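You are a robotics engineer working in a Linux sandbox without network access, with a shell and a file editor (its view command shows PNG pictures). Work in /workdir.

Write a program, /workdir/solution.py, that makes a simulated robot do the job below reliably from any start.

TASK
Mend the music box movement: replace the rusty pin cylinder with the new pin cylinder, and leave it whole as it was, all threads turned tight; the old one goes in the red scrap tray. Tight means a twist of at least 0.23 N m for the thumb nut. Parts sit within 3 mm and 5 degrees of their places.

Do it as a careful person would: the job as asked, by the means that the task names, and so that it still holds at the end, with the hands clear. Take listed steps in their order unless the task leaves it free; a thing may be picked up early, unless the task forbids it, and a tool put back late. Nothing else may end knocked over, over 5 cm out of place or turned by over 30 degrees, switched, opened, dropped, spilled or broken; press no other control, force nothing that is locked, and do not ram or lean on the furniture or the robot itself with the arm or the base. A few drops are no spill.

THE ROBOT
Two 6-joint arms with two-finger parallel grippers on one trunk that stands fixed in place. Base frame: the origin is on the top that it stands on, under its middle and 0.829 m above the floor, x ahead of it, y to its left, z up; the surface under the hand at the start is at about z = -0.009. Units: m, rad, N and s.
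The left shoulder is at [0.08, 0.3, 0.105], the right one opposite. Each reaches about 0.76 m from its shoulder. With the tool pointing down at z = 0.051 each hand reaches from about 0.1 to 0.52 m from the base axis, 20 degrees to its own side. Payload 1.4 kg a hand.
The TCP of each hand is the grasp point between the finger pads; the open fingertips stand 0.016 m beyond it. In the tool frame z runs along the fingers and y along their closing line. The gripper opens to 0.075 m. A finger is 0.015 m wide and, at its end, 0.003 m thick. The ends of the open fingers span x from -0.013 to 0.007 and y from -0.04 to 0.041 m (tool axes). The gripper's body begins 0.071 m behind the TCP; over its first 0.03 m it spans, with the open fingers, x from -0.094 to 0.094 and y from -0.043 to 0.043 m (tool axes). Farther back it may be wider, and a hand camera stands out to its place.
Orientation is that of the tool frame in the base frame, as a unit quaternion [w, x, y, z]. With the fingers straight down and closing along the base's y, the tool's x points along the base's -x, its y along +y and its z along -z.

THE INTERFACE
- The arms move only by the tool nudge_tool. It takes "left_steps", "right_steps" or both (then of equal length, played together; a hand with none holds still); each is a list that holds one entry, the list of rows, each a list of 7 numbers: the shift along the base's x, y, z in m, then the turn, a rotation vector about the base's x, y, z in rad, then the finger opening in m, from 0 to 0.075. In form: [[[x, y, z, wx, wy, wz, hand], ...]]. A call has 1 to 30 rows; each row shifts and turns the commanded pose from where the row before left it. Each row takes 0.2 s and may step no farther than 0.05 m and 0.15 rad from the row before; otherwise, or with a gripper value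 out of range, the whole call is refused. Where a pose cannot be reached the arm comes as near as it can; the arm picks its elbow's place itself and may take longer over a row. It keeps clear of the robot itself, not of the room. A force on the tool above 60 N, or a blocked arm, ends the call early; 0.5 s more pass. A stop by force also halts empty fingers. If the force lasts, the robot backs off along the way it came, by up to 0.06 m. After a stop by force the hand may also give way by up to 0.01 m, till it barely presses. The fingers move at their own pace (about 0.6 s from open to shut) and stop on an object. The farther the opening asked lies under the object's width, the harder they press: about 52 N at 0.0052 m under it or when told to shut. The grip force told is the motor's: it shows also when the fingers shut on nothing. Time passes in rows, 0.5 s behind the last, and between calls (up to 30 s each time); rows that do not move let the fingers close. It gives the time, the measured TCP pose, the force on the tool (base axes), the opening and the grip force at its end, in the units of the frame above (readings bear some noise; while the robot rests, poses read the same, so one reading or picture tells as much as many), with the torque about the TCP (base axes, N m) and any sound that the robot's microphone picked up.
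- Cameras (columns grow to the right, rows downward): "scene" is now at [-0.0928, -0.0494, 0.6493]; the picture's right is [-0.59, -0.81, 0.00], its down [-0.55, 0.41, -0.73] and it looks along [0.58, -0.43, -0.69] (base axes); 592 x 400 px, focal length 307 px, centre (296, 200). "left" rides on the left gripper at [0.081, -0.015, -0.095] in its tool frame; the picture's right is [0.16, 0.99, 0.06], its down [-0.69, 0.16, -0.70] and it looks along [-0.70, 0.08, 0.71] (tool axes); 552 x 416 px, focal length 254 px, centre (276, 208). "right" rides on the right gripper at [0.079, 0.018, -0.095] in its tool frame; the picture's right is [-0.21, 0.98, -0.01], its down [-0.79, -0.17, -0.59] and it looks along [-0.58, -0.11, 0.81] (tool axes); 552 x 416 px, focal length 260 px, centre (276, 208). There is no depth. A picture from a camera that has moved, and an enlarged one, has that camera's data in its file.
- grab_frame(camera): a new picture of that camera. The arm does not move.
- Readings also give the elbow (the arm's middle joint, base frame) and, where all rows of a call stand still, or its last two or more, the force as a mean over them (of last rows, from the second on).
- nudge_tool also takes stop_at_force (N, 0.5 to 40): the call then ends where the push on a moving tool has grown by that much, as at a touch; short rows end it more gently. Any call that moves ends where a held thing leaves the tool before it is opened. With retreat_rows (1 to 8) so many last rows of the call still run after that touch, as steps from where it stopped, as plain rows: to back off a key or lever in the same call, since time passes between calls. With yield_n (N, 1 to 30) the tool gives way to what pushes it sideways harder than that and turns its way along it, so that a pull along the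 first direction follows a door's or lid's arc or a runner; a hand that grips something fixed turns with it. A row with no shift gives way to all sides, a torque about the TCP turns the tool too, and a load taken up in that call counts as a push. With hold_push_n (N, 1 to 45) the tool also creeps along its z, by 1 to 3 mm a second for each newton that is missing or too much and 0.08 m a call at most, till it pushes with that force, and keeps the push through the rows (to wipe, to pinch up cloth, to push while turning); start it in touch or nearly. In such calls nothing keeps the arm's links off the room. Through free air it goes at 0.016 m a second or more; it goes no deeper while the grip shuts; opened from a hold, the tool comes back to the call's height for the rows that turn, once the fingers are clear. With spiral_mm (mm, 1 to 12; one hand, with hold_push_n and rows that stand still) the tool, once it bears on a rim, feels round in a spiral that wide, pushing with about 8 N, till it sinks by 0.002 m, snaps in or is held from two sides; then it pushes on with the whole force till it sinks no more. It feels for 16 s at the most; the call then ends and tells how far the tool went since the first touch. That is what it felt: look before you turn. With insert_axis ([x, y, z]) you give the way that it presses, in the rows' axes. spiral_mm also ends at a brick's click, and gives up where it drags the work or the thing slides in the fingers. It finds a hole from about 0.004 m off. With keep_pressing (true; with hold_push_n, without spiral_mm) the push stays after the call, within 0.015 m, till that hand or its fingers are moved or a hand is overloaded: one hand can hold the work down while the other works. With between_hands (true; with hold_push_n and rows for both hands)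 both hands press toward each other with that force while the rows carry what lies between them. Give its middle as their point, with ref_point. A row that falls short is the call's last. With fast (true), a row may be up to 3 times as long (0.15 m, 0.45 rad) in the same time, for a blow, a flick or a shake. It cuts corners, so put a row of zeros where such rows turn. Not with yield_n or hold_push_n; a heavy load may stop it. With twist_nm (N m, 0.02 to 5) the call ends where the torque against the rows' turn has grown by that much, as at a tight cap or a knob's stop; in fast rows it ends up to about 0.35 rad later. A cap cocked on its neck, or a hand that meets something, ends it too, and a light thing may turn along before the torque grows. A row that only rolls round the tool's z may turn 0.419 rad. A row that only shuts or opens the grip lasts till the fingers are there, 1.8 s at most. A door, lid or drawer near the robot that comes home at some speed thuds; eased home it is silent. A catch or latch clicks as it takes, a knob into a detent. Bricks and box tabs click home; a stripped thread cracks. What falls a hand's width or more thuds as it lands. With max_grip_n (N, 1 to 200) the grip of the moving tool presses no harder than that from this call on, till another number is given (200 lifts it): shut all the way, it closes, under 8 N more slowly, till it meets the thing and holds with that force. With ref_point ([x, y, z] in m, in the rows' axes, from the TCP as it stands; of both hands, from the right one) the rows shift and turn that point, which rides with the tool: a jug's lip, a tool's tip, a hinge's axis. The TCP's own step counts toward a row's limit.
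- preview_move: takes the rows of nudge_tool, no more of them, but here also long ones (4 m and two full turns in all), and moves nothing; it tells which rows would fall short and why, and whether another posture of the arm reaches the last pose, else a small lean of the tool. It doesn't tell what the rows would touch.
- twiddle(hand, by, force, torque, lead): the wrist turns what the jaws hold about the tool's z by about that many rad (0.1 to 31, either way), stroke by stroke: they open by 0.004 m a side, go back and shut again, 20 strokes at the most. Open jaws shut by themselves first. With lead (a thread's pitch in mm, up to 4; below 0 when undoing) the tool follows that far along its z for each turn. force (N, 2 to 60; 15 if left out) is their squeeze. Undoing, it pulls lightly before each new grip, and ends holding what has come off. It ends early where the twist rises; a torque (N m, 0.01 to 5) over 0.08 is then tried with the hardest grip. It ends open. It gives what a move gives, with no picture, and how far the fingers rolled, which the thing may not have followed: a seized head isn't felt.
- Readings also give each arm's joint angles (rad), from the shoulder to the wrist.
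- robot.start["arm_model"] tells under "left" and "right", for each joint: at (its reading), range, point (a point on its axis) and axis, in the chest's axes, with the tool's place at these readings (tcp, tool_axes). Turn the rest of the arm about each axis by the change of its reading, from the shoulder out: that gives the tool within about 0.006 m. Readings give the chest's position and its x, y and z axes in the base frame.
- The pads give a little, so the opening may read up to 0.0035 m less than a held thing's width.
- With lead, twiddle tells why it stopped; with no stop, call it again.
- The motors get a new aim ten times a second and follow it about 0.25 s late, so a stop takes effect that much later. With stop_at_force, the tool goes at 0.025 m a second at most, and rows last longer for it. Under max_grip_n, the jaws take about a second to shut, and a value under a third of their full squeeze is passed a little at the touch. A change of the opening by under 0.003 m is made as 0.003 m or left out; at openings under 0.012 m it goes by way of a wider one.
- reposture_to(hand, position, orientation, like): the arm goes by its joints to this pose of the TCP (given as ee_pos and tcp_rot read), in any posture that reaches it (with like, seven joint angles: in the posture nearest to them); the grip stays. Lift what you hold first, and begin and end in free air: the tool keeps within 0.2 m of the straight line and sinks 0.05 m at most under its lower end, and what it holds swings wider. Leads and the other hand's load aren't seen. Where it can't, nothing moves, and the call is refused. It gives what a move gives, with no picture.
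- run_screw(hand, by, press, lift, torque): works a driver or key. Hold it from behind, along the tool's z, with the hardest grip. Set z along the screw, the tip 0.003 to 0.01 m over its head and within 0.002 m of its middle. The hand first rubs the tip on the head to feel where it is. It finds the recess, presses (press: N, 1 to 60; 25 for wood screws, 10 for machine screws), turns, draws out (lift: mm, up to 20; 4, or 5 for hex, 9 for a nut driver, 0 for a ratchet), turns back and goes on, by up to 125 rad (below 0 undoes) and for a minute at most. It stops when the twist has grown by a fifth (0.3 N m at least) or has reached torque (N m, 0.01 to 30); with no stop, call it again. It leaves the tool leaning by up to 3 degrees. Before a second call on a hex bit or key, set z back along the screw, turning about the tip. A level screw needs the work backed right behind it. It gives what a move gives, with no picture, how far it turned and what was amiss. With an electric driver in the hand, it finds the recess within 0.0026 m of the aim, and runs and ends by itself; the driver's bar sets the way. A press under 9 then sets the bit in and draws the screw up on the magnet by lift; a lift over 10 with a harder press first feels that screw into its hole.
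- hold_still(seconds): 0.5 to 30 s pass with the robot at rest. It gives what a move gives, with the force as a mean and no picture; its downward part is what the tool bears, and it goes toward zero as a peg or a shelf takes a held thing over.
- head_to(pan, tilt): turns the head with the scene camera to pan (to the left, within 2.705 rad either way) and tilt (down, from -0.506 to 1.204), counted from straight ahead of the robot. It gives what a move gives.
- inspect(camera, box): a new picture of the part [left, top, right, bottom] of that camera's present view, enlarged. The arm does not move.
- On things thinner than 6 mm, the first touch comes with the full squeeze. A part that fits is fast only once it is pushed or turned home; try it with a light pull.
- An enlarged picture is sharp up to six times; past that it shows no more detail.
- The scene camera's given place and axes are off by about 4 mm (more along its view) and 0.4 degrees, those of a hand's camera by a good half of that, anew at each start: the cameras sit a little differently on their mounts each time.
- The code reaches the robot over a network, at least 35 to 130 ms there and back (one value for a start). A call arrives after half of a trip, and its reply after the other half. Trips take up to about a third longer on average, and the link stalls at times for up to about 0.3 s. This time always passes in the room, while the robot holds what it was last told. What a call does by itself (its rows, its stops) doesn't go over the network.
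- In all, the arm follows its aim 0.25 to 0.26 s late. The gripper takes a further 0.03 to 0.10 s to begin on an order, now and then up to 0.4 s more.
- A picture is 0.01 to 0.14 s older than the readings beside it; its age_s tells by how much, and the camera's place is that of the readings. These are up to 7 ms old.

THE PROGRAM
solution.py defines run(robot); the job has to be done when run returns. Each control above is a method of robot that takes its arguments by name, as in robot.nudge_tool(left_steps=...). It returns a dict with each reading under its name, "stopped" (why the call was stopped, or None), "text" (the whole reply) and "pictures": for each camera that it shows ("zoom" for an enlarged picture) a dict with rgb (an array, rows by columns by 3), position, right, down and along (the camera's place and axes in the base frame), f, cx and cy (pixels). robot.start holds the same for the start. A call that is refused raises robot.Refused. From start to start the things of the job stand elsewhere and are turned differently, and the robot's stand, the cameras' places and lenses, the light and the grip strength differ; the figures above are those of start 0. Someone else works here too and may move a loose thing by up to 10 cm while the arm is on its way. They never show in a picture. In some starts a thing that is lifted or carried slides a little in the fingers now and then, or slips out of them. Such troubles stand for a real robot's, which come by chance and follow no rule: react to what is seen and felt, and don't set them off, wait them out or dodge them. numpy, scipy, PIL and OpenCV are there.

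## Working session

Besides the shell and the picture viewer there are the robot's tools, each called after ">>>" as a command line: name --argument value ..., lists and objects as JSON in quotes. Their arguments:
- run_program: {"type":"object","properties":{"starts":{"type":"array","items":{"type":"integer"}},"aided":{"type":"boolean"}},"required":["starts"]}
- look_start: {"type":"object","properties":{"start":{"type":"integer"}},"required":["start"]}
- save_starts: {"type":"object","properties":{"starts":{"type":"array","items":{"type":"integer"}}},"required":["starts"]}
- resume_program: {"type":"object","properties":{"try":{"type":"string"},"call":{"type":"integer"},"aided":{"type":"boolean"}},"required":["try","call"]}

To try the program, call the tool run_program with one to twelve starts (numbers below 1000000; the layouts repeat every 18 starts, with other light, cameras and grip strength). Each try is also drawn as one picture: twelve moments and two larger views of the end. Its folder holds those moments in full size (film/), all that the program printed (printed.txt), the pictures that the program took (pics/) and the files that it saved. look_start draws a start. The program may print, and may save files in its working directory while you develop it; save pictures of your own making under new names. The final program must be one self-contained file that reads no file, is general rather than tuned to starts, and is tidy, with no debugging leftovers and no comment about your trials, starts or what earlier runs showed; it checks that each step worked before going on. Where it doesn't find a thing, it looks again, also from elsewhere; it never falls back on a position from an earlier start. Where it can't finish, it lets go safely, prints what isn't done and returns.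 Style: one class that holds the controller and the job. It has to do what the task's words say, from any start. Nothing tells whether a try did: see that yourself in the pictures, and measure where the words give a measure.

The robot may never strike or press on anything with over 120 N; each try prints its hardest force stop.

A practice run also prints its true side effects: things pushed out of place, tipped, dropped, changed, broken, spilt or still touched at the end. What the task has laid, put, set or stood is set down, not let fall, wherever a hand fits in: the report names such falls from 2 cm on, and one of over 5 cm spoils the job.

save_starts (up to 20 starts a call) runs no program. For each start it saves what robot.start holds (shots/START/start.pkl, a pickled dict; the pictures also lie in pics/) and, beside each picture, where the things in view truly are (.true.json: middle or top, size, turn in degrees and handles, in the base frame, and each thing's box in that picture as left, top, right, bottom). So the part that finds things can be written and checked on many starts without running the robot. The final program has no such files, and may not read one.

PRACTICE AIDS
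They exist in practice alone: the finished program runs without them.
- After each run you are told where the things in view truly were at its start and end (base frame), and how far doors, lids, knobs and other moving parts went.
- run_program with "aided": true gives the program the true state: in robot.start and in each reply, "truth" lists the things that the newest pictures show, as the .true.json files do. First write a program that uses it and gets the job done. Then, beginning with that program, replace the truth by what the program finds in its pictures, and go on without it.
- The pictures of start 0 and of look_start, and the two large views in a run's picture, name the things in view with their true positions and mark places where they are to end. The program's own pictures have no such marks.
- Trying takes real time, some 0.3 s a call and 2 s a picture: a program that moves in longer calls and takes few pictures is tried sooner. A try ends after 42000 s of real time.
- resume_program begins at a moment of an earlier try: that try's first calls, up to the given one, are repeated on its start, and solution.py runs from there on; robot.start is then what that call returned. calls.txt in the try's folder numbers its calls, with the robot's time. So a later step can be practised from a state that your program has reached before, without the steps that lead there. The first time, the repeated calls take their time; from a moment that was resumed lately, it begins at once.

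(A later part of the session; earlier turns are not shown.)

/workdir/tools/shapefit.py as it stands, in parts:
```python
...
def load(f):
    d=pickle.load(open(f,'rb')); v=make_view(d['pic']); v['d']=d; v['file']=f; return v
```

```bash
cd /workdir && cat src/d_job.py
```

```text
    def over(self, name, points):
        """Whether all these points lie over the board, the tray or the movement."""
        if name not in self.things:
            return False
        base, local = self.shape(name)[0]["corners"], carry(inverse(self.frame(name)), points)
        return np.all(((base.min(0) < local) & (local < base.max(0)))[..., :2])

    def ground(self, point):
        """The height of the tray's floor, the mat or the table at this place."""
        return self.mat + (0.003 if self.over("tray", point) else 0 if self.over("board", point) else -0.0075)

    def likely_places(self, name, view):
        """Where the view shows something like this part lying on the mat, in the tray or beside the board."""
        beside = lattice(0.14, 0.24, 0.01)
        beside = beside[np.any(np.abs(beside) > (0.11, 0.2, 1), 1)]
        grounds = [carry(self.frame("board"), points) for points in (lattice(0.08, 0.17), beside)]
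        if "tray" in self.things:
            grounds[0] = grounds[0][clearance(grounds[0][:, None], [(self.tray, self.frame("tray"))]) > 0.005]
            grounds.append(carry(self.frame("tray"), lattice(0.03, 0.06)))
        middle = np.r_[self.frame("hand")[:2, 3], self.mat + PARTS[name].lying * self.scale]
        yaws = [0] if name in NUTS else np.arange(48) * np.pi / 24
        known = self.screens(name) + [(self.shape("board")[2:], self.frame("board"))]
        places = standing_out(view, self.shape(name), middle, yaws, known, grounds)
        return [pose(on_level(view, project(view, place[:3, 3]), middle[2] + self.ground(place[:3, 3]) - self.mat), place)
                for place in places]

    def own_colour(self, name, view):
        """Whether a cylinder shows its own colour and not the other's: brass is yellower than rust."""
        if name not in CYLINDERS:
            return True
        barrel = carry(self.level(name), lattice(0.008, 0.024, 0.004))
        barrel = barrel[shown(view, barrel, self.screens(name))]
        if not len(barrel):
            return False
        red, leaf, blue = np.float32(pick(view["rgb"], project(view, barrel))).T
        return (np.median((leaf - blue) / np.maximum(red - blue, 5)) > 0.41) == (name == "new cylinder")

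    def find(self, name):
        """Looks for a part that is not where it was: at its seat, in the cradle, and wherever it may lie."""
        self.arm.opening, last = 0.07, self.frame(name)
        if self.over("movement", last[:3, 3]):
            self.overlook()
            self.note(name, self.seat(name, PARTS[name].loose / 2), "movement")
            if self.measure(name, lean=0.03) > SEEN + 0.05:
                return
        self.note(name, last, "room")
        for _ in self.lookouts(name):
            view, found = self.look(), []
            guesses = self.likely_places(name, view)
            if name in CYLINDERS:
                guesses.append(self.frame("board") @ pose(CRADLE * self.scale))
                guesses += [guess @ flat(0, np.pi) for guess in guesses]
            for guess in guesses:
                self.note(name, guess)
                support = self.measure(name, view, shift=0.004, lean=0.03, yaw=0.1)
                if support > SEEN + 0.05 and self.own_colour(name, view):
                    found.append((support, self.frame(name)))
            for _, frame in sorted(found, key=lambda pair: -pair[0])[:2]:
                self.note(name, frame)
                if self.measure(name, shift=0.003, lean=0.03):
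                    return
        raise RuntimeError(f"the {name} is not in sight")

    def see(self, name, view=None, **leeway):
        if not self.measure(name, view, **leeway):
            raise LookupError(f"the {name} is not where it was")

    def tell_ends(self, name):
        """Makes sure which end of a cylinder has the gear."""
        shape, frame = self.shape(name), self.frame(name)
        view = self.look(corners(shape, frame))
        fits = [fit([view], shape, frame @ flat(0, yaw), np.repeat([0.003, 0.03], 3), self.screens(name))
                for yaw in (0, np.pi)]
        self.log('ends', [round(f[1], 2) for f in fits])  # DEV
        if fits[1][1] > fits[0][1]:
            self.note(name, fits[1][0])
        return fits[1][1] <= fits[0][1]

    # ------------------------------------------------------------ planning

    def opening(self, name):
        return PARTS[name].width * self.scale + 0.014

    def grip(self, name, yaw, along=0.0, lean=0.0):
        """The hand's pose in a part's axes."""
        tips = PARTS[name].tips * self.scale + (0, along, 0)
        return pose(tips, hand_down(yaw) @ turn((0, -lean, 0))) @ pose(-TIPS)

    def best_arm(self, plan, name, *more):
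        """Goes on with the arm for which a plan has the most merit, and gives that arm's plan."""
        present, merits = self.arm, {}
        for side, self.arm in self.arms.items():
            merits[side] = plan(name, *more)[0] * (1.5 if self.arm is present else 1)
        self.arm = present
        self.log('merits', name, merits)  # DEV
        if max(merits.values()) <= 0:
            return None
        self.use(max(merits, key=merits.get))
        return plan(name, *more)[1]

    def plan_sweep(self, name):
        """The widest run of headings through which the hand can turn a nut on its stud: its width and its ends."""
        top = self.seat(name, PARTS[name].way_in[0] - 0.003) @ self.grip(name, 0)
        runs = groupby(self.bearing(top) + np.linspace(-2, 2, 21),
                       lambda yaw: self.reaches(pose(top[:3, 3], hand_down(yaw))))
        widest = max((list(run) for reached, run in runs if reached), key=len, default=[0])
        return widest[-1] - widest[0], (widest[0], widest[-1])

    def plan_grip(self, name, targets=()):
        """The grip with room for the hand from which it can bring a part to one of the targets: its merit, and it."""
        frame, bodies = self.level(name), self.obstacles(name)
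        if name in CYLINDERS:
            grips = [self.grip(name, side * np.pi / 2, along, lean)
                     for lean in (0, 0.2) for along in (0, 0.008, -0.008, 0.016) for side in (1, -1)]
        else:
            handy, leans = (self.bearing(frame) - yaw_of(frame), [0]) if name in NUTS else (0, [0, 0.2])
            grips = [self.grip(name, handy + yaw, 0, lean)
                     for yaw in sorted(np.arange(-4, 5) * 0.4, key=abs) for lean in leans]
        hand, best = skin(fingers(self.opening(name))), (0, None)
        for rank, grip in enumerate(grips):
            gap = clearance(carry(frame @ grip, hand), bodies)
            merit = np.clip(gap / 0.005, -1, 1) + 0.5 - 0.05 * rank - max(abs(self.roll(frame @ grip)) - 1.7, 0)
            if merit > best[0] and self.reaches(shifted(frame @ grip, PARTS[name].way_in[0] * UP)) and (
                    not targets or any(self.reaches(target @ grip) for target in targets)):
                best = merit, grip
        return best

    def plan_fitting(self, name):
        """Like plan_grip, for a part that is to go to its seat."""
        if name not in NUTS:
            return self.plan_grip(name, [self.seat(name, PARTS[name].way_in[0])])
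        merit, grip = self.plan_grip(name)
        return merit * self.plan_sweep(name)[0], grip

    def clutter(self, view):
        """Points of the mat that the view shows covered by something unknown."""
        mat = carry(self.frame("board"), lattice(0.08, 0.17) * self.scale)
        pixels = project(view, mat)
        covered = within(view, pixels) & (pick(cv2.blur(np.float32(green(view["rgb"])), (17, 17)), pixels) < 0.03)
        known = self.screens("board") + self.obstacles()
        return mat[covered & ~hidden(mat, view["camera"][:3, 3], known) & (clearance(mat[:, None], known) > 0.006)]

    def parking(self, name, grip, yaws, clutter):
        """The nearest place on the board's front with room for a part and the fingers."""
        board, bodies = self.frame("board"), self.obstacles(name, *self.held())
        if name in NUTS and self.holder("keeper") == "movement":
            bodies.append((self.shape("keeper"), self.parking("keeper", self.grip("keeper", 0), yaws, clutter)))
        spots = np.array([flat(carry(board, (x, y, PARTS[name].lying * self.scale)), yaw) for yaw in yaws
                          for x in np.arange(-0.1, 0.01, 0.004) for y in np.arange(-0.17, 0.18, 0.01)])
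        own, hand = (np.array([carry(spot, points) for spot in spots]) for points in (
            skin(self.shape(name), 0.01), carry(grip, skin(fingers(self.opening(name), True), 0.015))))
        rim = corners(self.shape("board"), np.eye(4)).max(0)[:2] + 0.014 * (name == "keeper")
        gap = np.min([(rim - np.abs(carry(inverse(board), own)[..., :2])).min((1, 2)), clearance(own, bodies),
                      clearance(hand, bodies) + 0.003, KDTree(clutter).query(own)[0].min(1)], 0)
        merit = np.minimum(gap, 0.014) - 0.02 * length(spots[:, :2, 3] - self.frame(name)[:2, 3])
        for index in np.argsort(-merit):
            if gap[index] > 0.002 and self.reaches(shifted(spots[index] @ grip, 0.03 * UP)):
                self.log('parking', name, (inverse(board) @ spots[index])[:2, 3] * 1000, 'gap %.1f' % (gap[index] * 1000), len(clutter))  # DEV
                return spots[index]
        raise RuntimeError(f"there is no room for the {name} on the board")

    # ------------------------------------------------------------ handling

    def close_in(self, name, grip, tolerance=1.5 * MM):
        """Centres the open fingers on a part, from above if they are far off. Gives what is left to correct."""
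        for attempt in range(6):
            self.see(name)
            goal = self.level(name) @ grip
            shift, spin = np.split(between(self.frame("hand"), goal), 2)
            if length(shift * [1, 1, 0.7]) < tolerance + 0.4 * MM * attempt and abs(spin[2]) < 0.12:
                return np.r_[shift, 0, 0, 0]
            if length(shift) > 0.007:
                self.go(shifted(self.frame("hand"), 0.025 * UP))
                self.settle(shifted(goal, 0.022 * UP), 0.003)
            self.settle(goal)
        raise LookupError(f"the fingers do not get round the {name}")

    def reach(self, name, grip):
        """Brings the open fingers round a part, looking at it on the way."""
        self.arm.opening = self.opening(name)
        self.travel(shifted(self.level(name) @ grip, 0.03 * UP))
        if self.holder(name) == "movement":
            self.see(name, self.sight())
        else:
            self.see(name, shift=0.004, lean=0.02, yaw=0.05)
        over = shifted(self.level(name) @ grip, 0.022 * UP)
        if length(between(self.frame("hand"), over)[:2]) > 0.003:
            self.settle(over, 0.003)
        self.settle(self.level(name) @ grip)

    def lift(self, name):
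        self.note(name, self.frame(name), "hand")
        self.glide(PARTS[name].way_in[0] - PARTS[name].loose + 0.002)

    def pick_up(self, name, grip):
        self.need(grip is not None, f"no hand can take the {name}")
        self.reach(name, grip)
        self.close_in(name, grip)
        self.play([0], max_grip_n=40)
        self.lift(name)
        self.see_held(name)

    def see_held(self, name):
        """Measures how a part sits in the fingers."""
        return self.measure(name, lean=0.03, yaw=0.03) or self.measure(name, shift=0.004, lean=0.15, yaw=0.15)

    def hand_for(self, name, target):
        """The hand's pose that brings the held part to the target. With a nut, the hand takes the target's heading."""
        if name in NUTS:
            target = target @ flat(0, yaw_of(self.frame(name)) - yaw_of(self.frame("hand")))
        return target @ inverse(self.things[name][1])

    def let_go(self, name, holder):
        self.note(name, self.frame(name), holder)
        self.play([self.ease(), self.opening(name)], fast=True)
        self.go(shifted(self.frame("aim"), 0.03 * UP), pace=0.012)

    def touch_down(self, depth):
        """Lowers the hand by that much at most, till something bears it."""
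        for _ in range(int(depth / 0.004)):
            if self.ease()[2] > 0.0055:
                return
            self.play([rise(-0.004)])

    def set_down(self, name, target):
        self.travel(self.hand_for(name, shifted(target, 0.016 * UP)))
        self.see_held(name)
        self.go(*(self.hand_for(name, shifted(target, height * UP)) for height in (0.01, -0.006)), pace=0.004)
        self.touch_down(0.02)
        self.let_go(name, "room")
        self.see(name, shift=0.003, lean=0.03, yaw=0.05)

    def park(self, name):
        yaws = [yaw_of(self.frame("movement")), yaw_of(self.frame("board"))]
        grip = self.hand_for(name, np.eye(4))
        if name in CYLINDERS:
            yaws = [self.bearing(self.frame("board")) + end for end in (0, np.pi)]
        self.travel(self.above(self.parking(name, grip, yaws, np.empty((0, 3))) @ grip))
        self.see_held(name)
        view = self.look()
        self.measure("board", view, shift=0.004)
        self.set_down(name, self.parking(name, grip, yaws, self.clutter(view)))

    def line_up(self, name, offset):
        """Holds a part at this offset from its seat."""
        for _ in range(5):
            if not self.sight():
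                self.overlook()
                self.travel(self.hand_for(name, self.seat(name) @ offset))
            self.see_held(name)
            miss = self.misfit(name, self.seat(name) @ offset)
            self.log('LINE', miss[:3] * 1000, np.degrees(miss[3:]))  # DEV
            if length(miss * [1, 1, 0.2, 0.01, 0.01, 0.05]) < 0.85 * MM:
                return
            self.settle(self.hand_for(name, self.seat(name) @ offset))

    def sinks(self, name):
        """Lowers a part into its seat, and looks whether all of it went in."""
        way_in = PARTS[name].way_in
        for upper, lower in zip(way_in, way_in[1:]):
            self.glide(lower - upper)
            self.sight()
            self.see_held(name)
            ends = carry(inverse(self.seat(name)) @ self.frame(name), np.outer(SIDES, (0, PARTS[name].end, 0)))
            self.log('SINK', ends[0] * 1000, ends[1] * 1000)  # DEV
            if ends[:, 2].max() > max(lower + 5 * MM, 3 * MM, 1.6 * PARTS[name].loose) or length(ends[:, :2].mean(0)) > 3 * MM:
                return False
        return True

    def insert(self, name, yaw=0.0):
        """Puts the held part into its seat. Where it strikes the rim, the next try allows for how the hand drifted."""
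        over, drift = PARTS[name].way_in[0], np.zeros(2)
        self.travel(self.hand_for(name, self.seat(name) @ flat((0, 0, over + 0.012), yaw)))
        for spot in 0.9 * MM * np.array([(0, 0), (0, 0), (-1, 0), (0, -1), (0, 1), (1, 0), (-1, -1), (1, 1), (0, 0)]):
            self.line_up(name, flat((*spot - drift, over), yaw))
            if self.sinks(name):
                return
            drift = np.clip(drift + 0.6 * ((inverse(self.seat(name)) @ self.frame(name))[:2, 3] - spot), -0.002, 0.002)
            self.glide(self.ease()[2] + over - self.height(name))
        raise RuntimeError(f"the {name} does not go into its seat")

    def sits(self, name, view=None):
        """Looks whether a part is in its seat."""
        if not self.measure(name, view or self.sight(), lean=0.03):
            return False
        shift, lean = np.split(self.misfit(name, self.seat(name)), 2)
        self.log('SITS', shift * 1000, np.degrees(lean))  # DEV
        return length(shift) < 2.5 * MM and length(lean) < 0.07

    # ------------------------------------------------------------ the threads

    def rolls(self, angle, step=0.41):
        """Rows that turn the hand about the upright through its fingertips."""
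        aim = self.frame("aim") @ pose(TIPS)
        aims = [self.as_read(shifted(aim, 0, spin * UP) @ pose(-TIPS))
                for spin in np.linspace(0, angle, 1 + int(np.ceil(abs(angle) / step)))]
        return [between(a, b) for a, b in zip(aims, aims[1:])]

    def learn_sway(self, name, first, last):
        """Rolls the open hand round a nut on its stud. What the nut then seems to move by is the hand's sway."""
        self.reach(name, self.nut_grip(name, last))
        self.arm.opening, rolls, places = 0.05, [], []
        for heading in np.linspace(last, first, 6):
            self.go(shifted(self.level(name) @ self.nut_grip(name, heading), 0.004 * UP))
            self.see(name, shift=0.003)
            rolls.append(self.roll(self.arm.read))
            places.append(self.frame(name)[:3, 3])
        terms, hand = np.c_[np.cos(rolls), np.sin(rolls)], self.frame("hand")
        terms -= terms.mean(0)
        seeming = np.linalg.solve(terms.T @ terms + 0.02 * np.eye(2), terms.T @ places)
        self.arm.sway = -turn(-self.bearing(hand) * UP) @ seeming.T
        self.log('SWAY', self.arm.sway.T.ravel() * 1000, np.std(places - terms @ seeming, 0) * 1000)  # DEV
        self.believe(hand)

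    def sweep(self, name):
        """Makes an arm ready to turn a nut on its stud, and gives the headings between which it does."""
        headings = self.need(self.best_arm(self.plan_sweep, name), f"no hand can turn the {name}")
        if not self.arm.sway.any():
            self.learn_sway(name, *headings)
        return headings

    def nut_grip(self, name, heading):
        return self.grip(name, heading - yaw_of(self.frame(name)))

    def stroke(self, name, start, end, step=0.41, **options):
        """Turns a nut from one heading of the hand to another, and comes back open.

        Gives the twist at the end, or None if it was stopped.
        """
        miss = self.close_in(name, self.nut_grip(name, start), 2 * MM) if self.arm.opening else rise(0.002)
        rows = [0, rise(-0.005), *self.rolls(end - start, step), rise(0.005 + (end - start) * PITCH) + 0.7 * miss]
        if self.play(rows, max_grip_n=40, fast=step > 0.15, **options):
            self.play([self.opening(name)])
            return None
        twist = self.reading("moment")[2]
        self.play([self.opening(name), *self.rolls(start - end)], fast=True)
        return twist

    def bear_down(self, name, heading):
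        """Grips a nut hard and presses the movement onto the mat, so that it does not turn along."""
        self.close_in(name, self.nut_grip(name, heading), 1.2 * MM)
        self.play([0, *[rise(-0.006)] * 3], max_grip_n=200)

    def screwed_down(self, name):
        return self.height(name) < 0.45 * PARTS[name].loose

    def undo(self, name):
        """Unscrews a nut and twists it up off its stud."""
        first, last = self.sweep(name)
        for _ in range(4):
            self.reach(name, self.nut_grip(name, first))
            angle = np.clip(PARTS[name].loose + 2 * MM - self.height(name), MM, 7 * MM) / PITCH
            if self.screwed_down(name):
                self.bear_down(name, first)
                self.play(self.rolls(0.8, 0.1))
                self.play([rise(0.018), self.opening(name), *self.rolls(-0.8)], fast=True)
            for _ in range(int(np.ceil(angle / (last - first)))):
                self.stroke(name, first, last)
            self.close_in(name, self.nut_grip(name, first))
            if not self.screwed_down(name):
                self.play([0, rise(-0.003), *self.rolls((last - first) / 2), rise(0.003)], max_grip_n=40, fast=True)
                self.note(name, self.frame(name), "hand")
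                rolls = self.rolls((last - first) / 2, 0.25)
                self.play(np.add(rolls, rise(0.015 / len(rolls))), fast=True)
                self.sight(lean=0.03)
                self.see_held(name)
                if self.height(name) > PARTS[name].loose + 0.004:
                    return
                self.touch_down(0.025)
                self.let_go(name, "movement")
        raise RuntimeError(f"the {name} does not come off")

    def run_down(self, name, first, last):
        """Screws a nut down till it bears or binds. Gives the twist that turning it freely took."""
        left, twists, stops = min(self.height(name), PARTS[name].loose) / PITCH, [0.08], 0
        while left > -6 * np.pi and stops < 2:
            left -= last - first
            twist = self.stroke(name, last, first, 0.41 if left > 3 else 0.149, twist_nm=0.15)
            if twist is not None:
                twists.append(twist)
                continue
            stops += 1
            self.settle(self.level(name) @ self.nut_grip(name, min(last, (first + last) / 2 + 0.5)))
            self.see(name, self.sight())
            if self.screwed_down(name):
                break
        return np.median(twists)

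    def tighten(self, name, first, last, idle):
        """Turns a nut on in small steps till it takes the wanted twist."""
        heading, twist = min(last, (first + last) / 2 + 0.5), 0
        for _ in range(4):
            self.bear_down(name, heading)
            twists = [0]
            while len(twists) < 15 and twist < TWIST:
                self.play([self.rolls(-0.07)[0] + rise(-0.0012)])
                twists.append(self.reading("moment")[2] - idle)
                twist = max(twist, np.mean(twists[-2:]))
            self.play([self.ease(), self.opening(name)], fast=True)
            self.log('TWISTS', np.round(twists, 2).tolist(), idle)  # DEV
            if twist >= TWIST or np.median(twists) > TIGHT:
                return
        raise RuntimeError(f"the {name} does not get tight")

    # ------------------------------------------------------------ the steps

    def take_off(self, name):
        if name in NUTS and self.holder(name) == "movement":
            self.undo(name)
        else:
            self.pick_up(name, self.best_arm(self.plan_grip, name))
        self.park(name)

    def in_tray(self, name):
        return [self.frame("tray") @ flat((0, 0, PARTS[name].lying + 0.004), end) for end in (0, np.pi)]

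    def scrapped(self, name):
        """Looks whether a cylinder lies in the tray."""
        self.arm.opening = 0.07
        self.find_tray()
        return (self.over("tray", self.frame(name)[:3, 3]) and self.measure(name, shift=0.004, lean=0.03, yaw=0.05)
                and self.over("tray", carry(self.frame(name), np.outer(SIDES, (0, 0.05 * self.scale, 0)))))

    def scrap(self, name):
        if self.holder(name) == "room" and self.scrapped(name):
            return
        if "tray" not in self.things:
            self.find_tray()
        self.pick_up(name, self.best_arm(self.plan_grip, name, self.in_tray(name)))
        self.find_tray()
        places = [place for place in self.in_tray(name) if self.reaches(self.hand_for(name, place))]
        places.sort(key=lambda place: abs(self.roll(self.hand_for(name, place))))
        self.set_down(name, self.need(places, "the scrap tray is out of reach")[0])
        if not self.scrapped(name):
            raise LookupError(f"the {name} is not in the tray")

    def fetch(self, name):
        """Picks a part up in a grip that serves at its seat. A cylinder may have to be turned round first."""
        if name in CYLINDERS:
            self.arm.opening = 0.07
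            self.hover(self.frame(name))
            self.see(name, shift=0.004, lean=0.02, yaw=0.05)
            self.tell_ends(name)
        grip = self.best_arm(self.plan_fitting, name)
        if grip is None:
            self.take_off(name)
            grip = self.best_arm(self.plan_fitting, name)
        self.pick_up(name, grip)

    def put_in(self, name):
        if self.holder(name) == "movement" and self.sits(name):
            return
        self.fetch(name)
        self.insert(name)
        self.let_go(name, "movement")
        if not self.sits(name):
            raise LookupError(f"the {name} does not sit right")

    def screw_on(self, name):
        if self.holder(name) == "movement":
            self.reach(name, self.nut_grip(name, self.sweep(name)[1]))
        else:
            self.fetch(name)
        for _ in range(3):
            first, last = self.plan_sweep(name)[1]
            if self.held():
                self.insert(name, last - yaw_of(self.frame("movement")))
                self.note(name, self.level(name), "movement")
            idle = self.run_down(name, first, last)
            if self.screwed_down(name):
                return self.tighten(name, first, last, idle)
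            self.undo(name)
        raise RuntimeError(f"the {name} does not run down its thread")

    def inspect_work(self, name):
        self.arm.opening = 0.07
        view = self.overlook()
        for piece in ("new cylinder", "keeper", *NUTS):
            self.need(self.sits(piece, view), f"the {piece} does not seem to sit right in the {name}")

    def carry_out(self, step, name):
        """Does a step. Where its part gets away, finds that and begins the step anew."""
        for _ in range(5):
            try:
                return step(name)
            except LookupError as trouble:
                print(f"Looking again: {trouble}.")
                self.log('TROUBLE', traceback.format_exc(limit=-3))  # DEV
                self.find(name)
        raise RuntimeError(f"the {name} keeps getting away")

    def withdraw(self):
        """Sets down what is still held and takes the hand clear."""
        with suppress(RuntimeError, LookupError, self.robot.Refused):
            for name in self.held():
                self.park(name)
        with suppress(LookupError):
            for name in self.held():
                self.touch_down(0.15)
                self.let_go(name, "room")
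        self.play([self.ease(), max(self.arm.opening, 0.04)], fast=True)
        self.travel(self.arm.home)

    def work(self):
        steps = [*((self.take_off, name) for name in (*NUTS, "keeper")), (self.scrap, "rusty cylinder"),
                 (self.put_in, "new cylinder"), (self.put_in, "keeper"),
                 *((self.screw_on, name) for name in reversed(NUTS)),
                 (self.scrap, "rusty cylinder"), (self.inspect_work, "movement")]
        steps = steps[self.done:self.until]  # DEV
        try:
            if not self.things:  # DEV
                self.survey()  # DEV1
                self.use("right")  # DEV1
            while steps:
                self.mark(*steps[0])  # DEV
                self.carry_out(*steps[0])
                del steps[0]
                self.done += 1  # DEV
            print("The new cylinder is in, the keeper is on, both nuts are tight and the rusty cylinder is in the tray.")
        except (RuntimeError, self.robot.Refused) as trouble:
            left = ", ".join(f"{step.__name__.replace('_', ' ')} the {name}" for step, name in steps)
            print(f"Stopped because {trouble}. Not done: {left}.")
            self.log('TROUBLE', traceback.format_exc(limit=-3))  # DEV
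        if self.until is None:  # DEV
            self.withdraw()  # DEV1
```

```bash
cd /workdir && cat src/z_dev.py exp.py lg lgs; ls runs | tail -30; ./lg 026_start26 | grep WOB; ./lg 026_start27 | grep WOB
```

```text
# ================================================================ development harness
import pickle, time, sys, traceback, copy
np.set_printoptions(precision=1, suppress=True, linewidth=200)


def light(v):
    return {k: x for k, x in v.items() if k not in ('tones', 'maps', 'rgb')}


class Spy:
    def __init__(self, robot, job):
        self._r, self._j, self.start, self.Refused = robot, job, robot.start, robot.Refused

    def __getattr__(self, name):
        def call(**kw):
            j = self._j
            j.finish()
            j.n += 1
            try:
                r = getattr(self._r, name)(**kw)
            except Exception as e:
                j.log('  #%d REFUSED' % j.n, name, e); raise
            new = r.get('truth') or []; j.truth = [t for t in j.truth or [] if t['name'] not in {u['name'] for u in new}] + new
            if name == 'grab_frame': j.pending = (make_view(r['pictures'][kw['camera']]), j.n)
            h = j.arm.side
            if h + '_ee_pos' in r:
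                kw = dict(kw); kw.pop('fast', 0)
                if h + '_steps' in kw:
                    a = np.array(kw.pop(h + '_steps')[0]); s = a[:, :6].sum(0)
                    kw[h[0]] = '%s %s n%d op%.0f' % (np.round(s[:3] * 1000, 1), np.round(np.degrees(s[3:]), 1), len(a), a[-1, 6] * 1000)
                extra = [l for l in r['text'].split('\n') if not l.startswith(('left_', 'right_', 'chest', 'head', 'time', 'stopped in', 'right joints', 'left joints'))]
                w, x, y, z = r[h + '_tcp_rot']; R = Rotation.from_quat([x, y, z, w]).as_matrix() @ hand_down(0).T
                j.log('  #%d' % j.n, name.replace('nudge_tool', ''), *['%s=%s' % (k[:5], round(v, 2) if isinstance(v, float) else v) for k, v in kw.items()], '-> t%d' % r['time'], np.array(r[h + '_ee_pos']) * 1000,
                      np.round(Rotation.from_matrix(R).as_euler('zyx', degrees=True)[::-1], 1), 'F', np.round(r[h + '_ft_force']).astype(int), 'Mz', r[h + '_moment'][2], 'op %.1f' % (r[h + '_opening'] * 1000), int(r[h + '_grip_force']),
                      (r['stopped'] or '').replace('; the commanded pose is now the measured one', '; RESET'), extra or '')
            return r
        return call


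class Dev(Repair):
    done, until = 0, None

    def mark(self, step, name):
        self.tell(('cylinder', 'keeper', 'nut')); self.log('=====', self.done, step.__name__, name, 'after call', self.n)

    def __init__(self, robot, resume=None):
        self.f, self.sf, self.n, self.pending, self.truth = open('log.txt', 'w'), open('states.pkl', 'wb'), 0, None, robot.start.get('truth')
        if resume:
            self.robot = Spy(robot, self)
            with open('../%s/states.pkl' % resume[0], 'rb') as f:
                while True:
                    n, st = pickle.load(f)
                    if n == resume[1]: break
            self.__dict__.update(st)
            self.take(self.robot.hold_still(seconds=0.5))
        else:
            super().__init__(Spy(robot, self))
            for a in self.arms.values(): a.lens = light(a.lens)

    def log(self, *a):
        print(*a, file=self.f, flush=True)

    def look(self, *a, **k):
        v = super().look(*a, **k); self.pending = (v, self.n); print('#%d' % self.n, end=' ', file=self.f); return v

    def true(self, name):
        return sorted([t for t in self.truth if t['name'] == name and 'centre' in t], key=lambda t: t['centre'][1])

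    def tell(self, keys=('cylinder', 'keeper', 'nut', 'movement', 'board')):
        if self.truth: self.log('TRUE', *['%s %s y%d t%s;' % (t['name'][:5], np.array(t['centre']) * 1000, t['yaw'], t['tilt']) for t in self.truth if 'centre' in t and any(k in t['name'] for k in keys)])

    def finish(self):
        if self.pending:
            v, n = self.pending; self.pending = None
            at = {n: self.frame(n) for n in self.things} if 'movement' in self.things else {}
            pickle.dump({'view': {**light(v), 'rgb': v['rgb']}, 'at': at, 'read': self.arm.read, 'side': self.arm.side, 'mount': self.arm.mount, 'mat': self.mat, 'q': self.reading('joint angles'), 'scale': self.scale, 'tool': self.frame('hand'), 'opening': self.reading('opening'), 'truth': self.truth, 'tray': self.tray}, open('v%03d.pkl' % n, 'wb'))
        st = {k: v for k, v in self.__dict__.items() if k not in ('robot', 'f', 'sf', 'pending', 'reply')}; st['scene'] = light(self.scene)
        pickle.dump((self.n, st), self.sf); self.sf.flush()
def run(robot):
    j=Dev(robot)
    try:
        j.work(); j.tell()
        if j.done==10:
            name=NUTS[1]; a,b=j.sweep(name); h=max(a,(a+b)/2-.3); j.reach(name,j.nut_grip(name,h)); j.bear_down(name,h); M=[]
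            for _ in range(12): j.play(j.rolls(0.025)); M.append(j.reading('moment')[2])
            j.log('LOOSEN',M); j.play([j.ease(),.038],fast=True); j.travel(j.arm.home)
    finally: j.finish()
#!/bin/bash
# lg run [sed range]
f=$(ls -d /workdir/runs/$1 2>/dev/null || ls -d /workdir/runs/$1* | head -1)
tr -s ' ' < $f/log.txt | tr -d ',' | sed 's/\[ /[/g; s/ \]/]/g; s/-0\.\([] ]\)/0\1/g; s/\.\([] ]\)/\1/g' | sed -n "${2:-1,\$}p"
#!/bin/bash
# short log: lgs run from to (call numbers)
/workdir/lg $1 | awk -v a=$2 -v b=$3 'match($0,/^ ?#[0-9]+/){n=substr($0,RSTART,RLENGTH); gsub(/[ #]/,"",n); n+=0} n>=a && n<=b' | grep -vE "File|~~|raise|self\.|^$|TROUB|return|^settle|^merits" | sed 's/ -> t[0-9]*/ ->/; s/max_g=/g/; s/stopped in row//; s/(right hand): //; s/the torque grew by the amount asked/TWIST/; s/twist=0.15/tw/; s/ \[0 0 0\] S/ S/' | cut -c1-${4:-170}
021_start16
021_start3
022_start0
022_start11
022_start4
023_start4
024_start11
024_start13
024_start15
024_start16
024_start17
024_start19
024_start3
024_start6
025_start20
025_start21
025_start22
025_start23
025_start24
025_start25
025_start26
025_start27
025_start28
025_start30
025_start32
025_start34
026_start26
026_start27
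027_start26
027_start27
WOB -91 tips-nut [0.6 -0.3 -4.7] read [0.1 0.1 -0.1] axis [0.1 0]
WOB -35 tips-nut [-1.3 -2.7 -0.6] read [-0.2 -2.8 1.9] axis [0.5 0.2]
WOB 23 tips-nut [-4.5 -5.4 -2.8] read [-0.5 -2.4 0.8] axis [0.2 0.3]
WOB 80 tips-nut [-4 -9.4 -8.7] read [1.3 -1.8 -2] axis [-0.9 -0.3]
WOB 137 tips-nut [-2 -9.9 -10.9] read [1.5 -0.5 -1.4] axis [-0.4 -0.9]
WOB 81 tips-nut [-6.9 -6 -5.2] read [-1.5 -0.3 1.1] axis [0.3 -0.1]
WOB 24 tips-nut [-5.4 -1.3 -1.7] read [-0.7 -0.1 1.8] axis [0.4 0.1]
WOB -33 tips-nut [-1.9 1.7 -6] read [0.3 0.7 -2.5] axis [-0.5 -0.4]
WOB -91 tips-nut [0.5 0.7 -6.5] read [0.5 0.9 -1.8] axis [-0.4 -0.4]
WOB -74 tips-nut [-0.2 0.4 -5.7] read [0 -0.4 -0.2] axis [0.1 -0.1]
WOB -17 tips-nut [-2.2 -1.5 -0.8] read [0 -2.3 2.5] axis [0.1 0.1]
WOB 40 tips-nut [-3.2 -5 -2] read [0.7 -2.6 2.2] axis [-0.1 0.3]
WOB 97 tips-nut [-1.9 -12.7 -9.2] read [1.7 -5 -1.6] axis [-0.6 -1.3]
WOB 154 tips-nut [1.7 -12.5 -13.6] read [2.6 -2.9 -3.3] axis [-0.2 -1.3]
WOB 99 tips-nut [-6.5 -5 -5.3] read [-2.2 0.2 2] axis [0.2 0.2]
WOB 41 tips-nut [-6.5 -1.2 -1.6] read [-1.3 0 2.6] axis [0.2 0.1]
WOB -16 tips-nut [-4.6 2.2 -6.7] read [-0.7 0.3 -2.8] axis [-0.5 -0.3]
WOB -73 tips-nut [-1.2 1.9 -9.3] read [0.1 0.5 -3.7] axis [-0.5 -0.5]
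WOB -102 tips-nut [-1 -0.5 -4.5] read [0.1 -0.6 0.1] axis [0.1 -0.1]
WOB -45 tips-nut [0.4 -4.7 -3.4] read [0.3 -2.4 0.6] axis [0.4 0]
WOB 12 tips-nut [3 -4.3 -3] read [0.5 -1.4 -0.1] axis [0.7 0.2]
WOB 69 tips-nut [5.8 -2.3 -3.3] read [2.1 -0.3 -1.6] axis [-0.2 0]
WOB 126 tips-nut [4.9 -0.1 -2.1] read [1.5 0 -0.8] axis [-0.5 -0.2]
WOB 70 tips-nut [4.1 0.1 -0.6] read [-0.2 0.6 0.5] axis [0.3 0.1]
WOB 13 tips-nut [2.1 -1.7 -1.8] read [0 -0.1 1] axis [0.4 0.1]
WOB -44 tips-nut [1.1 -0.2 -5.6] read [1.5 0.6 -1.1] axis [-0.4 -0.2]
WOB -102 tips-nut [0.2 -1.5 -5.2] read [1.4 -0.9 -0.6] axis [-0.4 -0.3]
WOB -81 tips-nut [0.4 0.3 -5.2] read [-0.1 -0.2 0] axis [0 -0.1]
WOB -25 tips-nut [1.7 -4.4 -2.7] read [-0.5 -2.7 2.5] axis [0.5 0.3]
WOB 33 tips-nut [5 -2.7 -1.5] read [0.6 -1.4 2.7] axis [0.3 0.4]
WOB 90 tips-nut [5.7 0.3 -5.1] read [0.3 -0.2 -2] axis [-1.1 -0.7]
WOB 148 tips-nut [4 2.4 -3.1] read [-0.3 0.6 -0.5] axis [-1 -0.7]
WOB 91 tips-nut [4 2.9 -0.4] read [-1.2 0.8 2.3] axis [0 0.3]
WOB 34 tips-nut [2.5 1 -1.7] read [-1.5 0.7 2.3] axis [0.2 0.4]
WOB -23 tips-nut [0.5 1.5 -5.9] read [-0.4 1.7 -0.3] axis [-0.4 0]
WOB -81 tips-nut [0.6 1.3 -5.5] read [0.7 0.6 0] axis [-0.4 0]
```

```bash
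cd /workdir && tail -25 runs/026_start26/solution.py; ./lgs 027_start26 10 50 200
```

```text
    def tell(self, keys=('cylinder', 'keeper', 'nut', 'movement', 'board')):
        if self.truth: self.log('TRUE', *['%s %s y%d t%s;' % (t['name'][:5], np.array(t['centre']) * 1000, t['yaw'], t['tilt']) for t in self.truth if 'centre' in t and any(k in t['name'] for k in keys)])

    def finish(self):
        if self.pending:
            v, n = self.pending; self.pending = None
            at = {n: self.frame(n) for n in self.things} if 'movement' in self.things else {}
            pickle.dump({'view': {**light(v), 'rgb': v['rgb']}, 'at': at, 'read': self.arm.read, 'side': self.arm.side, 'mount': self.arm.mount, 'mat': self.mat, 'q': self.reading('joint angles'), 'scale': self.scale, 'tool': self.frame('hand'), 'opening': self.reading('opening'), 'truth': self.truth, 'tray': self.tray}, open('v%03d.pkl' % n, 'wb'))
        st = {k: v for k, v in self.__dict__.items() if k not in ('robot', 'f', 'sf', 'pending', 'reply')}; st['scene'] = light(self.scene)
        pickle.dump((self.n, st), self.sf); self.sf.flush()
def run(robot):
    j=Dev(robot)
    try:
        j.survey(); j.use('right')
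        for name in NUTS:
            a,b=j.sweep(name); j.reach(name,j.nut_grip(name,a)); j.close_in(name,j.nut_grip(name,a)); j.play([.05]); m0=j.frame('movement'); r0=j.arm.read
            for step in (0,1,1,1,1,-1,-1,-1,-1):
                if step: j.play(j.rolls(step*(b-a)/4))
                j.measure(name,shift=.003)
                tips=carry(j.frame('hand'),(0,0,.012))
                j.log('WOB',round(np.degrees(yaw_of(j.frame('hand')))),'tips-nut',(tips-j.frame(name)[:3,3])*1000,'read',between(r0,j.arm.read)[:3]*1000,'axis',np.degrees(j.arm.read[:2,2]-r0[:2,2]))
        j.face(np.array([.3,.6,0]))
        for t in j.truth:
            if 'leaflet' in t['name']: j.look(np.array(t.get('centre') or t.get('top')),.12,scene=True); j.log('LEAFLET')
    finally: j.finish()
 #10 head_to pan=-0.27 tilt=0.97 -> [398 -295.4 123.8] [0.3 0.8 0.3] F [1 0 0] Mz -0.05 op 75.0 0 
 #11 hold_still secon=0.5 -> [398 -295.4 123.8] [0.3 0.8 0.3] F [0 -1 0] Mz 0.02 op 75.0 0 
#13 scene board [350.5 -167.2 2.5] [14.2] 0.84
tray 9 [array([326.8 -290.3 13.9 74.5 139])]
 #14 r=[-16.2 202.2 -7.8] [-0.1 -0.9 32.4] n9 op60 -> [380.7 -94.2 117.1] [0.6 -0.1 32.2] F [-9 -6 -3] Mz 0.01 op 59.9 0 
#15 calib [-0.9 -1.2 -0.1] 0.75
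 #16 r=[-19.5 -4.4 0] [0 0 1.1] n3 op60 -> [363.3 -98.4 112] [-0.1 0.8 33.4] F [5 4 2] Mz -0.05 op 59.9 0 
#17 movement [4.6 4.4 1.6] [0 -4.1 4.6] S0.70 hand [-25.8 -5.6 105.9]
TRUE new p [423 -278 27] y-76 t0; beari [387 -98 61] y-77 t0; thumb [364 -39 64] y22 t0; thumb [392 -162 64] y-101 t0; rusty [378 -100 47] y-77 t0;
===== 0 take_off key side nut after call 17
 #18 r=[32.3 -55.6 -10.2] [-1.4 -2 105.6] n9 op38 -> [394.3 -152 103.3] [-0.2 -3.6 139.2] F [2 3 1] Mz -0.04 op 38.1 0 
#19 movement [0.2 -1.7 0.2] [0.7 0 -0.3] S0.71 hand [-54.9 -36.4 93.2]
key side [-0.4 1.3 1.2] S0.83 hand [-2.3 -2.2 28.9]
 #20 r=[0.3 3.2 -23.5] [0.2 0 0.4] n12 op38 -> [393.3 -150 81.4] [0.4 -3.8 140] F [-2 -1 -1] Mz 0.0 op 38.1 0 
 #21 r=[1.2 0.1 0.7] [0 -0.1 -0.1] n12 op38 -> [394.8 -149.5 82.1] [0.4 -3.8 140] F [1 1 0] Mz -0.03 op 38.1 0 
 #22 r=[0.2 -0.3 4.3] [0 -0.1 -0.1] n1 op50 -> [393.6 -150.6 82.1] [0.2 -3.6 139.9] F [-2 0 -2] Mz 0.01 op 50.1 0 
#23 key side [-0.2 0.2 0.6] S0.73 hand [-1.2 -1.6 6.9]
 #24 r=[-1.2 -0.2 0.5] [3.1 0.3 -43.1] n3 op50 -> [393 -150.9 89.6] [0.5 -4.6 96.9] F [-6 -3 -2] Mz 0.05 op 50.1 0 
#25 key side [0.8 0.7 -1.1] S0.72 hand [-0.4 -2.8 16.6]
 #26 r=[0.8 -1 -2.6] [3.2 0.3 -45.8] n3 op50 -> [394.3 -151.1 87.3] [0.2 -4.2 51.2] F [-7 -2 -3] Mz 0.07 op 50.1 0 
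#27 key side [0.3 -1.1 0] S0.78 hand [1.4 -3 17.1]
 #28 r=[-0.5 -3.3 -2] [3 0.2 -45.7] n3 op50 -> [395.5 -154.3 85.6] [0 -4.4 5.6] F [-1 1 0] Mz 0.06 op 50.1 0 
#29 key side [0.7 -0.6 0.1] S0.78 hand [1.2 -3.4 15.8]
 #30 r=[-0.7 -2.1 -1] [2.9 0 -45.7] n3 op50 -> [394.4 -155.9 79.8] [-0.6 -3.4 -40.2] F [7 4 2] Mz 0.07 op 50.1 0 
#31 key side [-0.3 -0.9 0.3] S0.79 hand [-0.5 -3.2 9.2]
 #32 r=[-1.4 -0.9 0.4] [3 -0.3 -45.7] n3 op50 -> [392.8 -157.3 79.9] [-0.5 -3.4 -86.3] F [4 2 0] Mz 0.04 op 50.1 0 
#33 key side [-0.8 0.2 -0.2] S0.78 hand [0.2 -2.8 8.3]
SWAY [-0.8 0.3 0.4 -0.2 -1.2 -0.1] [0.1 0.2 0.3]
 #34 r=[-1.9 2 27.5] [-0.1 0 0] n4 op38 -> [392.5 -156.4 108] [-0.6 -3.2 -86.9] F [3 1 1] Mz 0.0 op 38.1 0 
#35 movement [-1.2 0.7 -1.9] [-1.1 0.2 0.4] S0.73 hand [60.5 -17.6 103.6]
key side [0.4 -1.7 0.6] S0.87 hand [-0.1 -2.6 37]
 #36 r=[-0.4 1 -8.2] [-1.1 0.1 0.4] n12 op38 -> [391.2 -155.4 100.6] [-1.4 -3.7 -86.6] F [0 1 0] Mz -0.07 op 38.1 0 
 #37 r=[-0.8 0.7 -21.6] [-0.1 -0.1 0.1] n12 op38 -> [390.2 -154.6 79.9] [-1.5 -3.8 -86.5] F [-1 0 1] Mz -0.02 op 38.1 0 
#38 key side [-0.2 -0.6 -0.6] S0.73 hand [-1.3 -0.8 9.1]
 #39 g200 r=[0 0 -18] [0 0 0] n4 op0 -> [390 -154.4 79.1] [-1.1 -4.3 -86.7] F [4 0 11] Mz 0.0 op 22.1 58 
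 #40 r=[-0.4 -0.3 -0.3] [-3.1 1.3 45.7] n8 op0 -> [390.5 -155.8 77.1] [-0.8 -4.9 -41.9] F [-3 -2 5] Mz -0.08 op 22.1 57 
 #41 r=[0.4 0.3 18.3] [3.2 -1.3 -45.7] n4 op38 -> [390.1 -151.5 79.3] [-1.7 -3.3 -85.6] F [4 2 2] Mz 0.05 op 38.1 0 
#42 key side [0.7 -1.1 0.5] S0.73 hand [-5.7 0.6 7.7]
 #43 r=[0.4 -1.4 -0.7] [0 -0.1 -0.4] n12 op38 -> [389.7 -155.5 77.6] [-1.5 -3.6 -86.8] F [0 1 0] Mz 0.01 op 38.1 0 
#44 key side [-0.2 0.4 -0.1] S0.72 hand [-1.4 0.5 6.6]
 #45 g40 r=[0.7 -0.3 1.7] [-15.5 6.4 228.6] n13 op0 -> [394.5 -149.7 82.8] [-0.6 -4.4 142.3] F [4 4 3] Mz -0.09 op 22.7 35 
 #46 r=[-0.7 0 -0.2] [16.6 -2.6 -228.6] n11 op38 -> [389.5 -154 79.2] [-0.2 -4.5 -86] F [1 0 0] Mz 0.06 op 37.8 0 
#47 key side [-0.1 -0.3 0.8] S0.75 hand [-3.2 0.1 7.2]
 #48 g40 r=[0.7 -0.5 1.3] [-15.8 6.6 228.5] n13 op0 -> [394.8 -150.4 83.4] [-2.4 -4.9 141.7] F [4 3 2] Mz -0.08 op 22.4 33 
 #49 r=[-0.9 -1 -0.2] [16.1 -2.5 -228.6] n11 op38 -> [390.1 -156.3 79.9] [1.7 -5.4 -85.8] F [6 2 1] Mz 0.08 op 38.4 0 
#50 key side [0 -0.2 0.7] S0.76 hand [-1.8 0.2 7.1]
```

```bash
cd /workdir && ./lgs 026_start26 10 42 200
```

```text
 #10 r=[-17.6 202.3 -7.8] [-0.1 -0.9 32.5] n9 op60 -> [379.6 -94.5 117] [0.4 -0.2 32.4] F [-5 -4 -3] Mz -0.04 op 59.9 0 
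#11 calib [-0.9 -1.2 -0.1] 0.74
 #12 r=[-19.5 -4.4 0] [0 0 1.1] n3 op60 -> [362 -98.2 111.6] [-0.4 0.8 33.6] F [5 3 2] Mz -0.07 op 59.9 0 
#13 movement [5.6 4.2 2] [0.1 -4 4.6] S0.72 hand [-26.9 -5.6 104.9]
 #14 r=[32.4 -54.9 -9.9] [1.5 -1.6 -120.5] n10 op38 -> [392.3 -150.3 104.8] [0.6 -3.1 -85.8] F [3 1 0] Mz 0.03 op 38.1 0 
#15 movement [1.6 -4.2 -1.1] [-0.6 -0.2 -0.1] S0.70 hand [51.2 -14.9 100.9]
key side [-0.1 -1 0.9] S0.86 hand [-8.8 -1.7 33.7]
 #16 r=[-3.2 -5.3 -5.5] [-2 -0.2 -0.4] n1 op38 -> [389.9 -156.2 99.5] [-1.4 -3.5 -86.4] F [6 1 3] Mz 0.03 op 38.1 0 
 #17 r=[0.2 0 -21.8] [0 0.1 0] n12 op38 -> [389.4 -158.3 78.3] [-1.9 -3.7 -86.8] F [-2 -1 -1] Mz -0.03 op 38.1 0 
 #18 r=[0.8 0.4 0.4] [0 -0.1 0] n12 op38 -> [390.6 -157.4 78.3] [-1.7 -3.9 -86.8] F [0 -1 0] Mz 0.02 op 38.1 0 
#19 key side [-0.5 0.7 0] S0.70 hand [0.4 -0.6 7.2]
 #20 r=[0 0 0] [0 0 0] n1 op50 -> [390.5 -157.2 78.4] [-1.7 -3.9 -86.7] F [0 0 -1] Mz -0.02 op 50.1 0 
#21 key side [-0.1 0.2 0] S0.72 hand [0.3 -0.6 7.3]
WOB -91 tips-nut [0.6 -0.3 -4.7] read [0.1 0.1 -0.1] axis [0.1 0]
 #22 r=[0 0 0] [-4 1.7 57.1] n3 op50 -> [390 -159.7 80.3] [-1.5 -4.3 -30.6] F [-5 -2 -2] Mz -0.04 op 50.1 0 
#23 key side [0 1.9 -0.8] S0.75 hand [0.5 3 11.4]
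WOB -35 tips-nut [-1.3 -2.7 -0.6] read [-0.2 -2.8 1.9] axis [0.5 0.2]
 #24 r=[0 0 0] [-4 1.7 57.1] n3 op50 -> [390.3 -159.8 79.6] [-1.4 -4.2 26.7] F [-3 -2 -1] Mz -0.04 op 50.1 0 
#25 key side [-0.3 1.6 0.1] S0.78 hand [-6.2 3.3 9.2]
WOB 23 tips-nut [-4.5 -5.4 -2.8] read [-0.5 -2.4 0.8] axis [0.2 0.3]
 #26 r=[0 0 0] [-4 1.7 57.1] n3 op50 -> [391.9 -158.8 76.7] [-1.9 -3.1 84.2] F [5 3 1] Mz -0.05 op 50.1 0 
#27 key side [-0.7 0.3 0.7] S0.79 hand [-9.7 -2.1 3]
WOB 80 tips-nut [-4 -9.4 -8.7] read [1.3 -1.8 -2] axis [-0.9 -0.3]
 #28 r=[0 0 0] [-4 1.7 57.1] n3 op50 -> [392.1 -157.9 77.1] [-2.4 -3.5 141.4] F [1 0 0] Mz -0.08 op 50.1 0 
#29 key side [-0.3 -1.5 0.5] S0.78 hand [-5.1 -8.3 0.8]
WOB 137 tips-nut [-2 -9.9 -10.9] read [1.5 -0.5 -1.4] axis [-0.4 -0.9]
 #30 r=[0 0 0] [4 -1.7 -57.1] n3 op50 -> [388.9 -157.5 79.8] [-1.9 -4.4 85.8] F [-1 -1 -1] Mz 0.03 op 50.1 0 
#31 key side [0.8 -0.6 -1.2] S0.80 hand [-6.9 -6 6.7]
WOB 81 tips-nut [-6.9 -6 -5.2] read [-1.5 -0.3 1.1] axis [0.3 -0.1]
 #32 r=[0 0 0] [4 -1.7 -57.1] n3 op50 -> [389.8 -156.7 80.3] [-1.6 -4.5 28.8] F [-3 -2 -1] Mz 0.08 op 50.1 0 
#33 key side [0.8 -0.3 -0.3] S0.78 hand [-5.5 -1 10.3]
WOB 24 tips-nut [-5.4 -1.3 -1.7] read [-0.7 -0.1 1.8] axis [0.4 0.1]
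 #34 r=[0 0 0] [4 -1.7 -57.1] n3 op50 -> [390.9 -156.6 75.3] [-2 -3.3 -28.7] F [5 2 0] Mz 0.07 op 50.1 0 
#35 key side [0.5 -0.8 1.4] S0.78 hand [-2.5 -0.4 6]
WOB -33 tips-nut [-1.9 1.7 -6] read [0.3 0.7 -2.5] axis [-0.5 -0.4]
 #36 r=[0 0 0] [4 -1.7 -57.1] n3 op50 -> [390.8 -156.3 77.1] [-2.1 -3.4 -86.1] F [4 1 0] Mz 0.08 op 50.1 0 
#37 key side [-0.5 -0.9 -0.1] S0.76 hand [-0.7 -0.6 5.5]
WOB -91 tips-nut [0.5 0.7 -6.5] read [0.5 0.9 -1.8] axis [-0.4 -0.4]
 #38 r=[-27.9 125 29.4] [-1.2 0.6 17.3] n8 op38 -> [362.9 -32.9 114.5] [-0.8 -4.5 -69.6] F [1 0 2] Mz 0.03 op 38.1 0 
#39 movement [-1.9 1.8 -0.4] [0 0.1 0.2] S0.73 hand [-56.1 -4.9 108.3]
far side [0.1 -1.2 1.6] S0.77 hand [5.4 -1.5 42.6]
 #40 r=[-2.3 4.2 -6.3] [1.3 -0.3 0.2] n1 op38 -> [361.7 -30.2 104.3] [-0.7 -4.4 -69.6] F [2 0 1] Mz 0.03 op 38.1 0 
 #41 r=[0 0.1 -22] [0 0 0] n12 op38 -> [360.3 -27.8 79.7] [-0.4 -4.4 -69.3] F [1 1 0] Mz 0.0 op 38.1 0 
#42 far side [0 -0.7 1.5] S0.67 hand [-0.6 0.1 6.4]
```

```bash
cd /workdir && cat > /tmp/a.py <<'E'
import pickle, numpy as np
np.set_printoptions(precision=3, suppress=True, linewidth=200)
for run,ns in (('026_start26',(21,23,25,27,29)),('027_start26',(23,25,27,29,31,33))):
  for n in ns:
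    v=pickle.load(open(f'runs/{run}/v{n:03d}.pkl','rb'))
    print(n, v['read'][:3,3]*1000, v['tool'][:3,3]*1000, v['at']['key side nut'][:3,3]*1000, np.array(v['q']), v['tool'][:3,2], v['read'][:3,2])
s=pickle.load(open('shots/26/start.pkl','rb'))
for k,x in s['arm_model']['right'].items(): print(k, np.array(x))
E
python3 /tmp/a.py
```

```text
21 [ 390.56  -157.138   78.302] [ 395.854 -159.59    75.859] [ 395.265 -159.228   68.593] [0.312 0.248 0.    1.728 1.108 1.62  1.824] [ 0.001  0.002 -1.   ] [ 0.071 -0.03  -0.997]
23 [ 390.265 -159.954   80.287] [ 393.89  -160.169   79.181] [ 395.311 -157.369   67.767] [0.332 0.389 0.    1.524 1.164 1.62  0.862] [ 0.007  0.005 -1.   ] [ 0.077 -0.025 -0.997]
25 [ 390.015 -159.588   79.231] [ 390.501 -161.173   77.062] [ 394.987 -155.742   67.849] [ 0.429  0.463  0.     1.428  1.197  1.623 -0.037] [-0.001 -0.001 -1.   ] [ 0.071 -0.024 -0.997]
27 [ 391.788 -159.029   76.354] [ 390.584 -164.639   71.802] [ 394.331 -155.477   68.541] [ 0.527  0.414  0.     1.522  1.175  1.627 -0.944] [-0.021 -0.017 -1.   ] [ 0.054 -0.034 -0.998]
29 [ 392.022 -157.682   76.999] [ 392.097 -166.471   70.12 ] [ 393.989 -156.937   69.032] [ 0.552  0.257  0.     1.74   1.114  1.641 -1.918] [-0.013 -0.03  -0.999] [ 0.062 -0.044 -0.997]
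23 [ 393.633 -150.644   81.962] [ 394.99  -157.196   76.393] [ 395.238 -155.275   69.481] [ 0.55   0.255  0.     1.717  1.115  1.602 -1.892] [-0.008 -0.006 -1.   ] [ 0.063  0.001 -0.998]
25 [ 392.795 -150.74    89.055] [ 393.075 -155.199   85.014] [ 396.034 -154.598   68.401] [ 0.546  0.353  0.     1.552  1.164  1.604 -1.147] [ 0.008  0.002 -1.   ] [ 0.079  0.009 -0.997]
27 [ 394.371 -151.414   87.5  ] [ 394.989 -152.671   85.521] [ 396.299 -155.724   68.448] [ 0.482  0.461  0.     1.398  1.215  1.602 -0.414] [ 0.003  0.002 -1.   ] [ 0.074  0.004 -0.997]
29 [ 395.597 -154.234   85.246] [ 398.035 -152.982   84.39 ] [ 396.962 -156.373   68.533] [0.389 0.469 0.    1.389 1.215 1.6   0.291] [ 0.004  0.003 -1.   ] [ 0.075 -0.002 -0.997]
31 [ 394.04  -156.299   78.967] [ 398.666 -154.698   78.069] [ 396.616 -157.315   68.864] [0.318 0.398 0.    1.518 1.171 1.599 1.018] [-0.011 -0.001 -1.   ] [ 0.06  -0.01  -0.998]
33 [ 392.901 -157.211   79.531] [ 398.661 -157.462   76.956] [ 395.816 -157.16    68.658] [0.298 0.258 0.    1.712 1.115 1.597 1.803] [-0.009  0.002 -1.   ] [ 0.062 -0.009 -0.998]
at [0.01  0.446 0.    1.285 1.425 1.565 0.004]
range [[-2.583  3.019]
 [-1.536  2.059]
 [ 0.     0.   ]
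 [ 0.035  3.054]
 [-1.536  1.536]
 [ 0.035  3.107]
 [-2.059  2.059]]
point [[ 0.06  -0.3   -0.041]
 [ 0.08  -0.3    0.   ]
 [ 0.08  -0.3    0.   ]
 [ 0.194 -0.299  0.238]
 [ 0.445 -0.296  0.258]
 [ 0.484 -0.296  0.184]
 [ 0.444 -0.296  0.149]]
axis [[ 0.     0.     1.   ]
 [-0.01   1.     0.   ]
 [ 0.     0.     0.   ]
 [-0.01   1.     0.   ]
 [-0.01   1.     0.   ]
 [-1.    -0.01   0.015]
 [-0.015  0.005 -1.   ]]
slides [False False False False False False False]
tcp [ 0.398 -0.295  0.019]
tool_axes [[-1.    -0.007  0.015]
 [-0.006  1.     0.005]
 [-0.015  0.005 -1.   ]]
```

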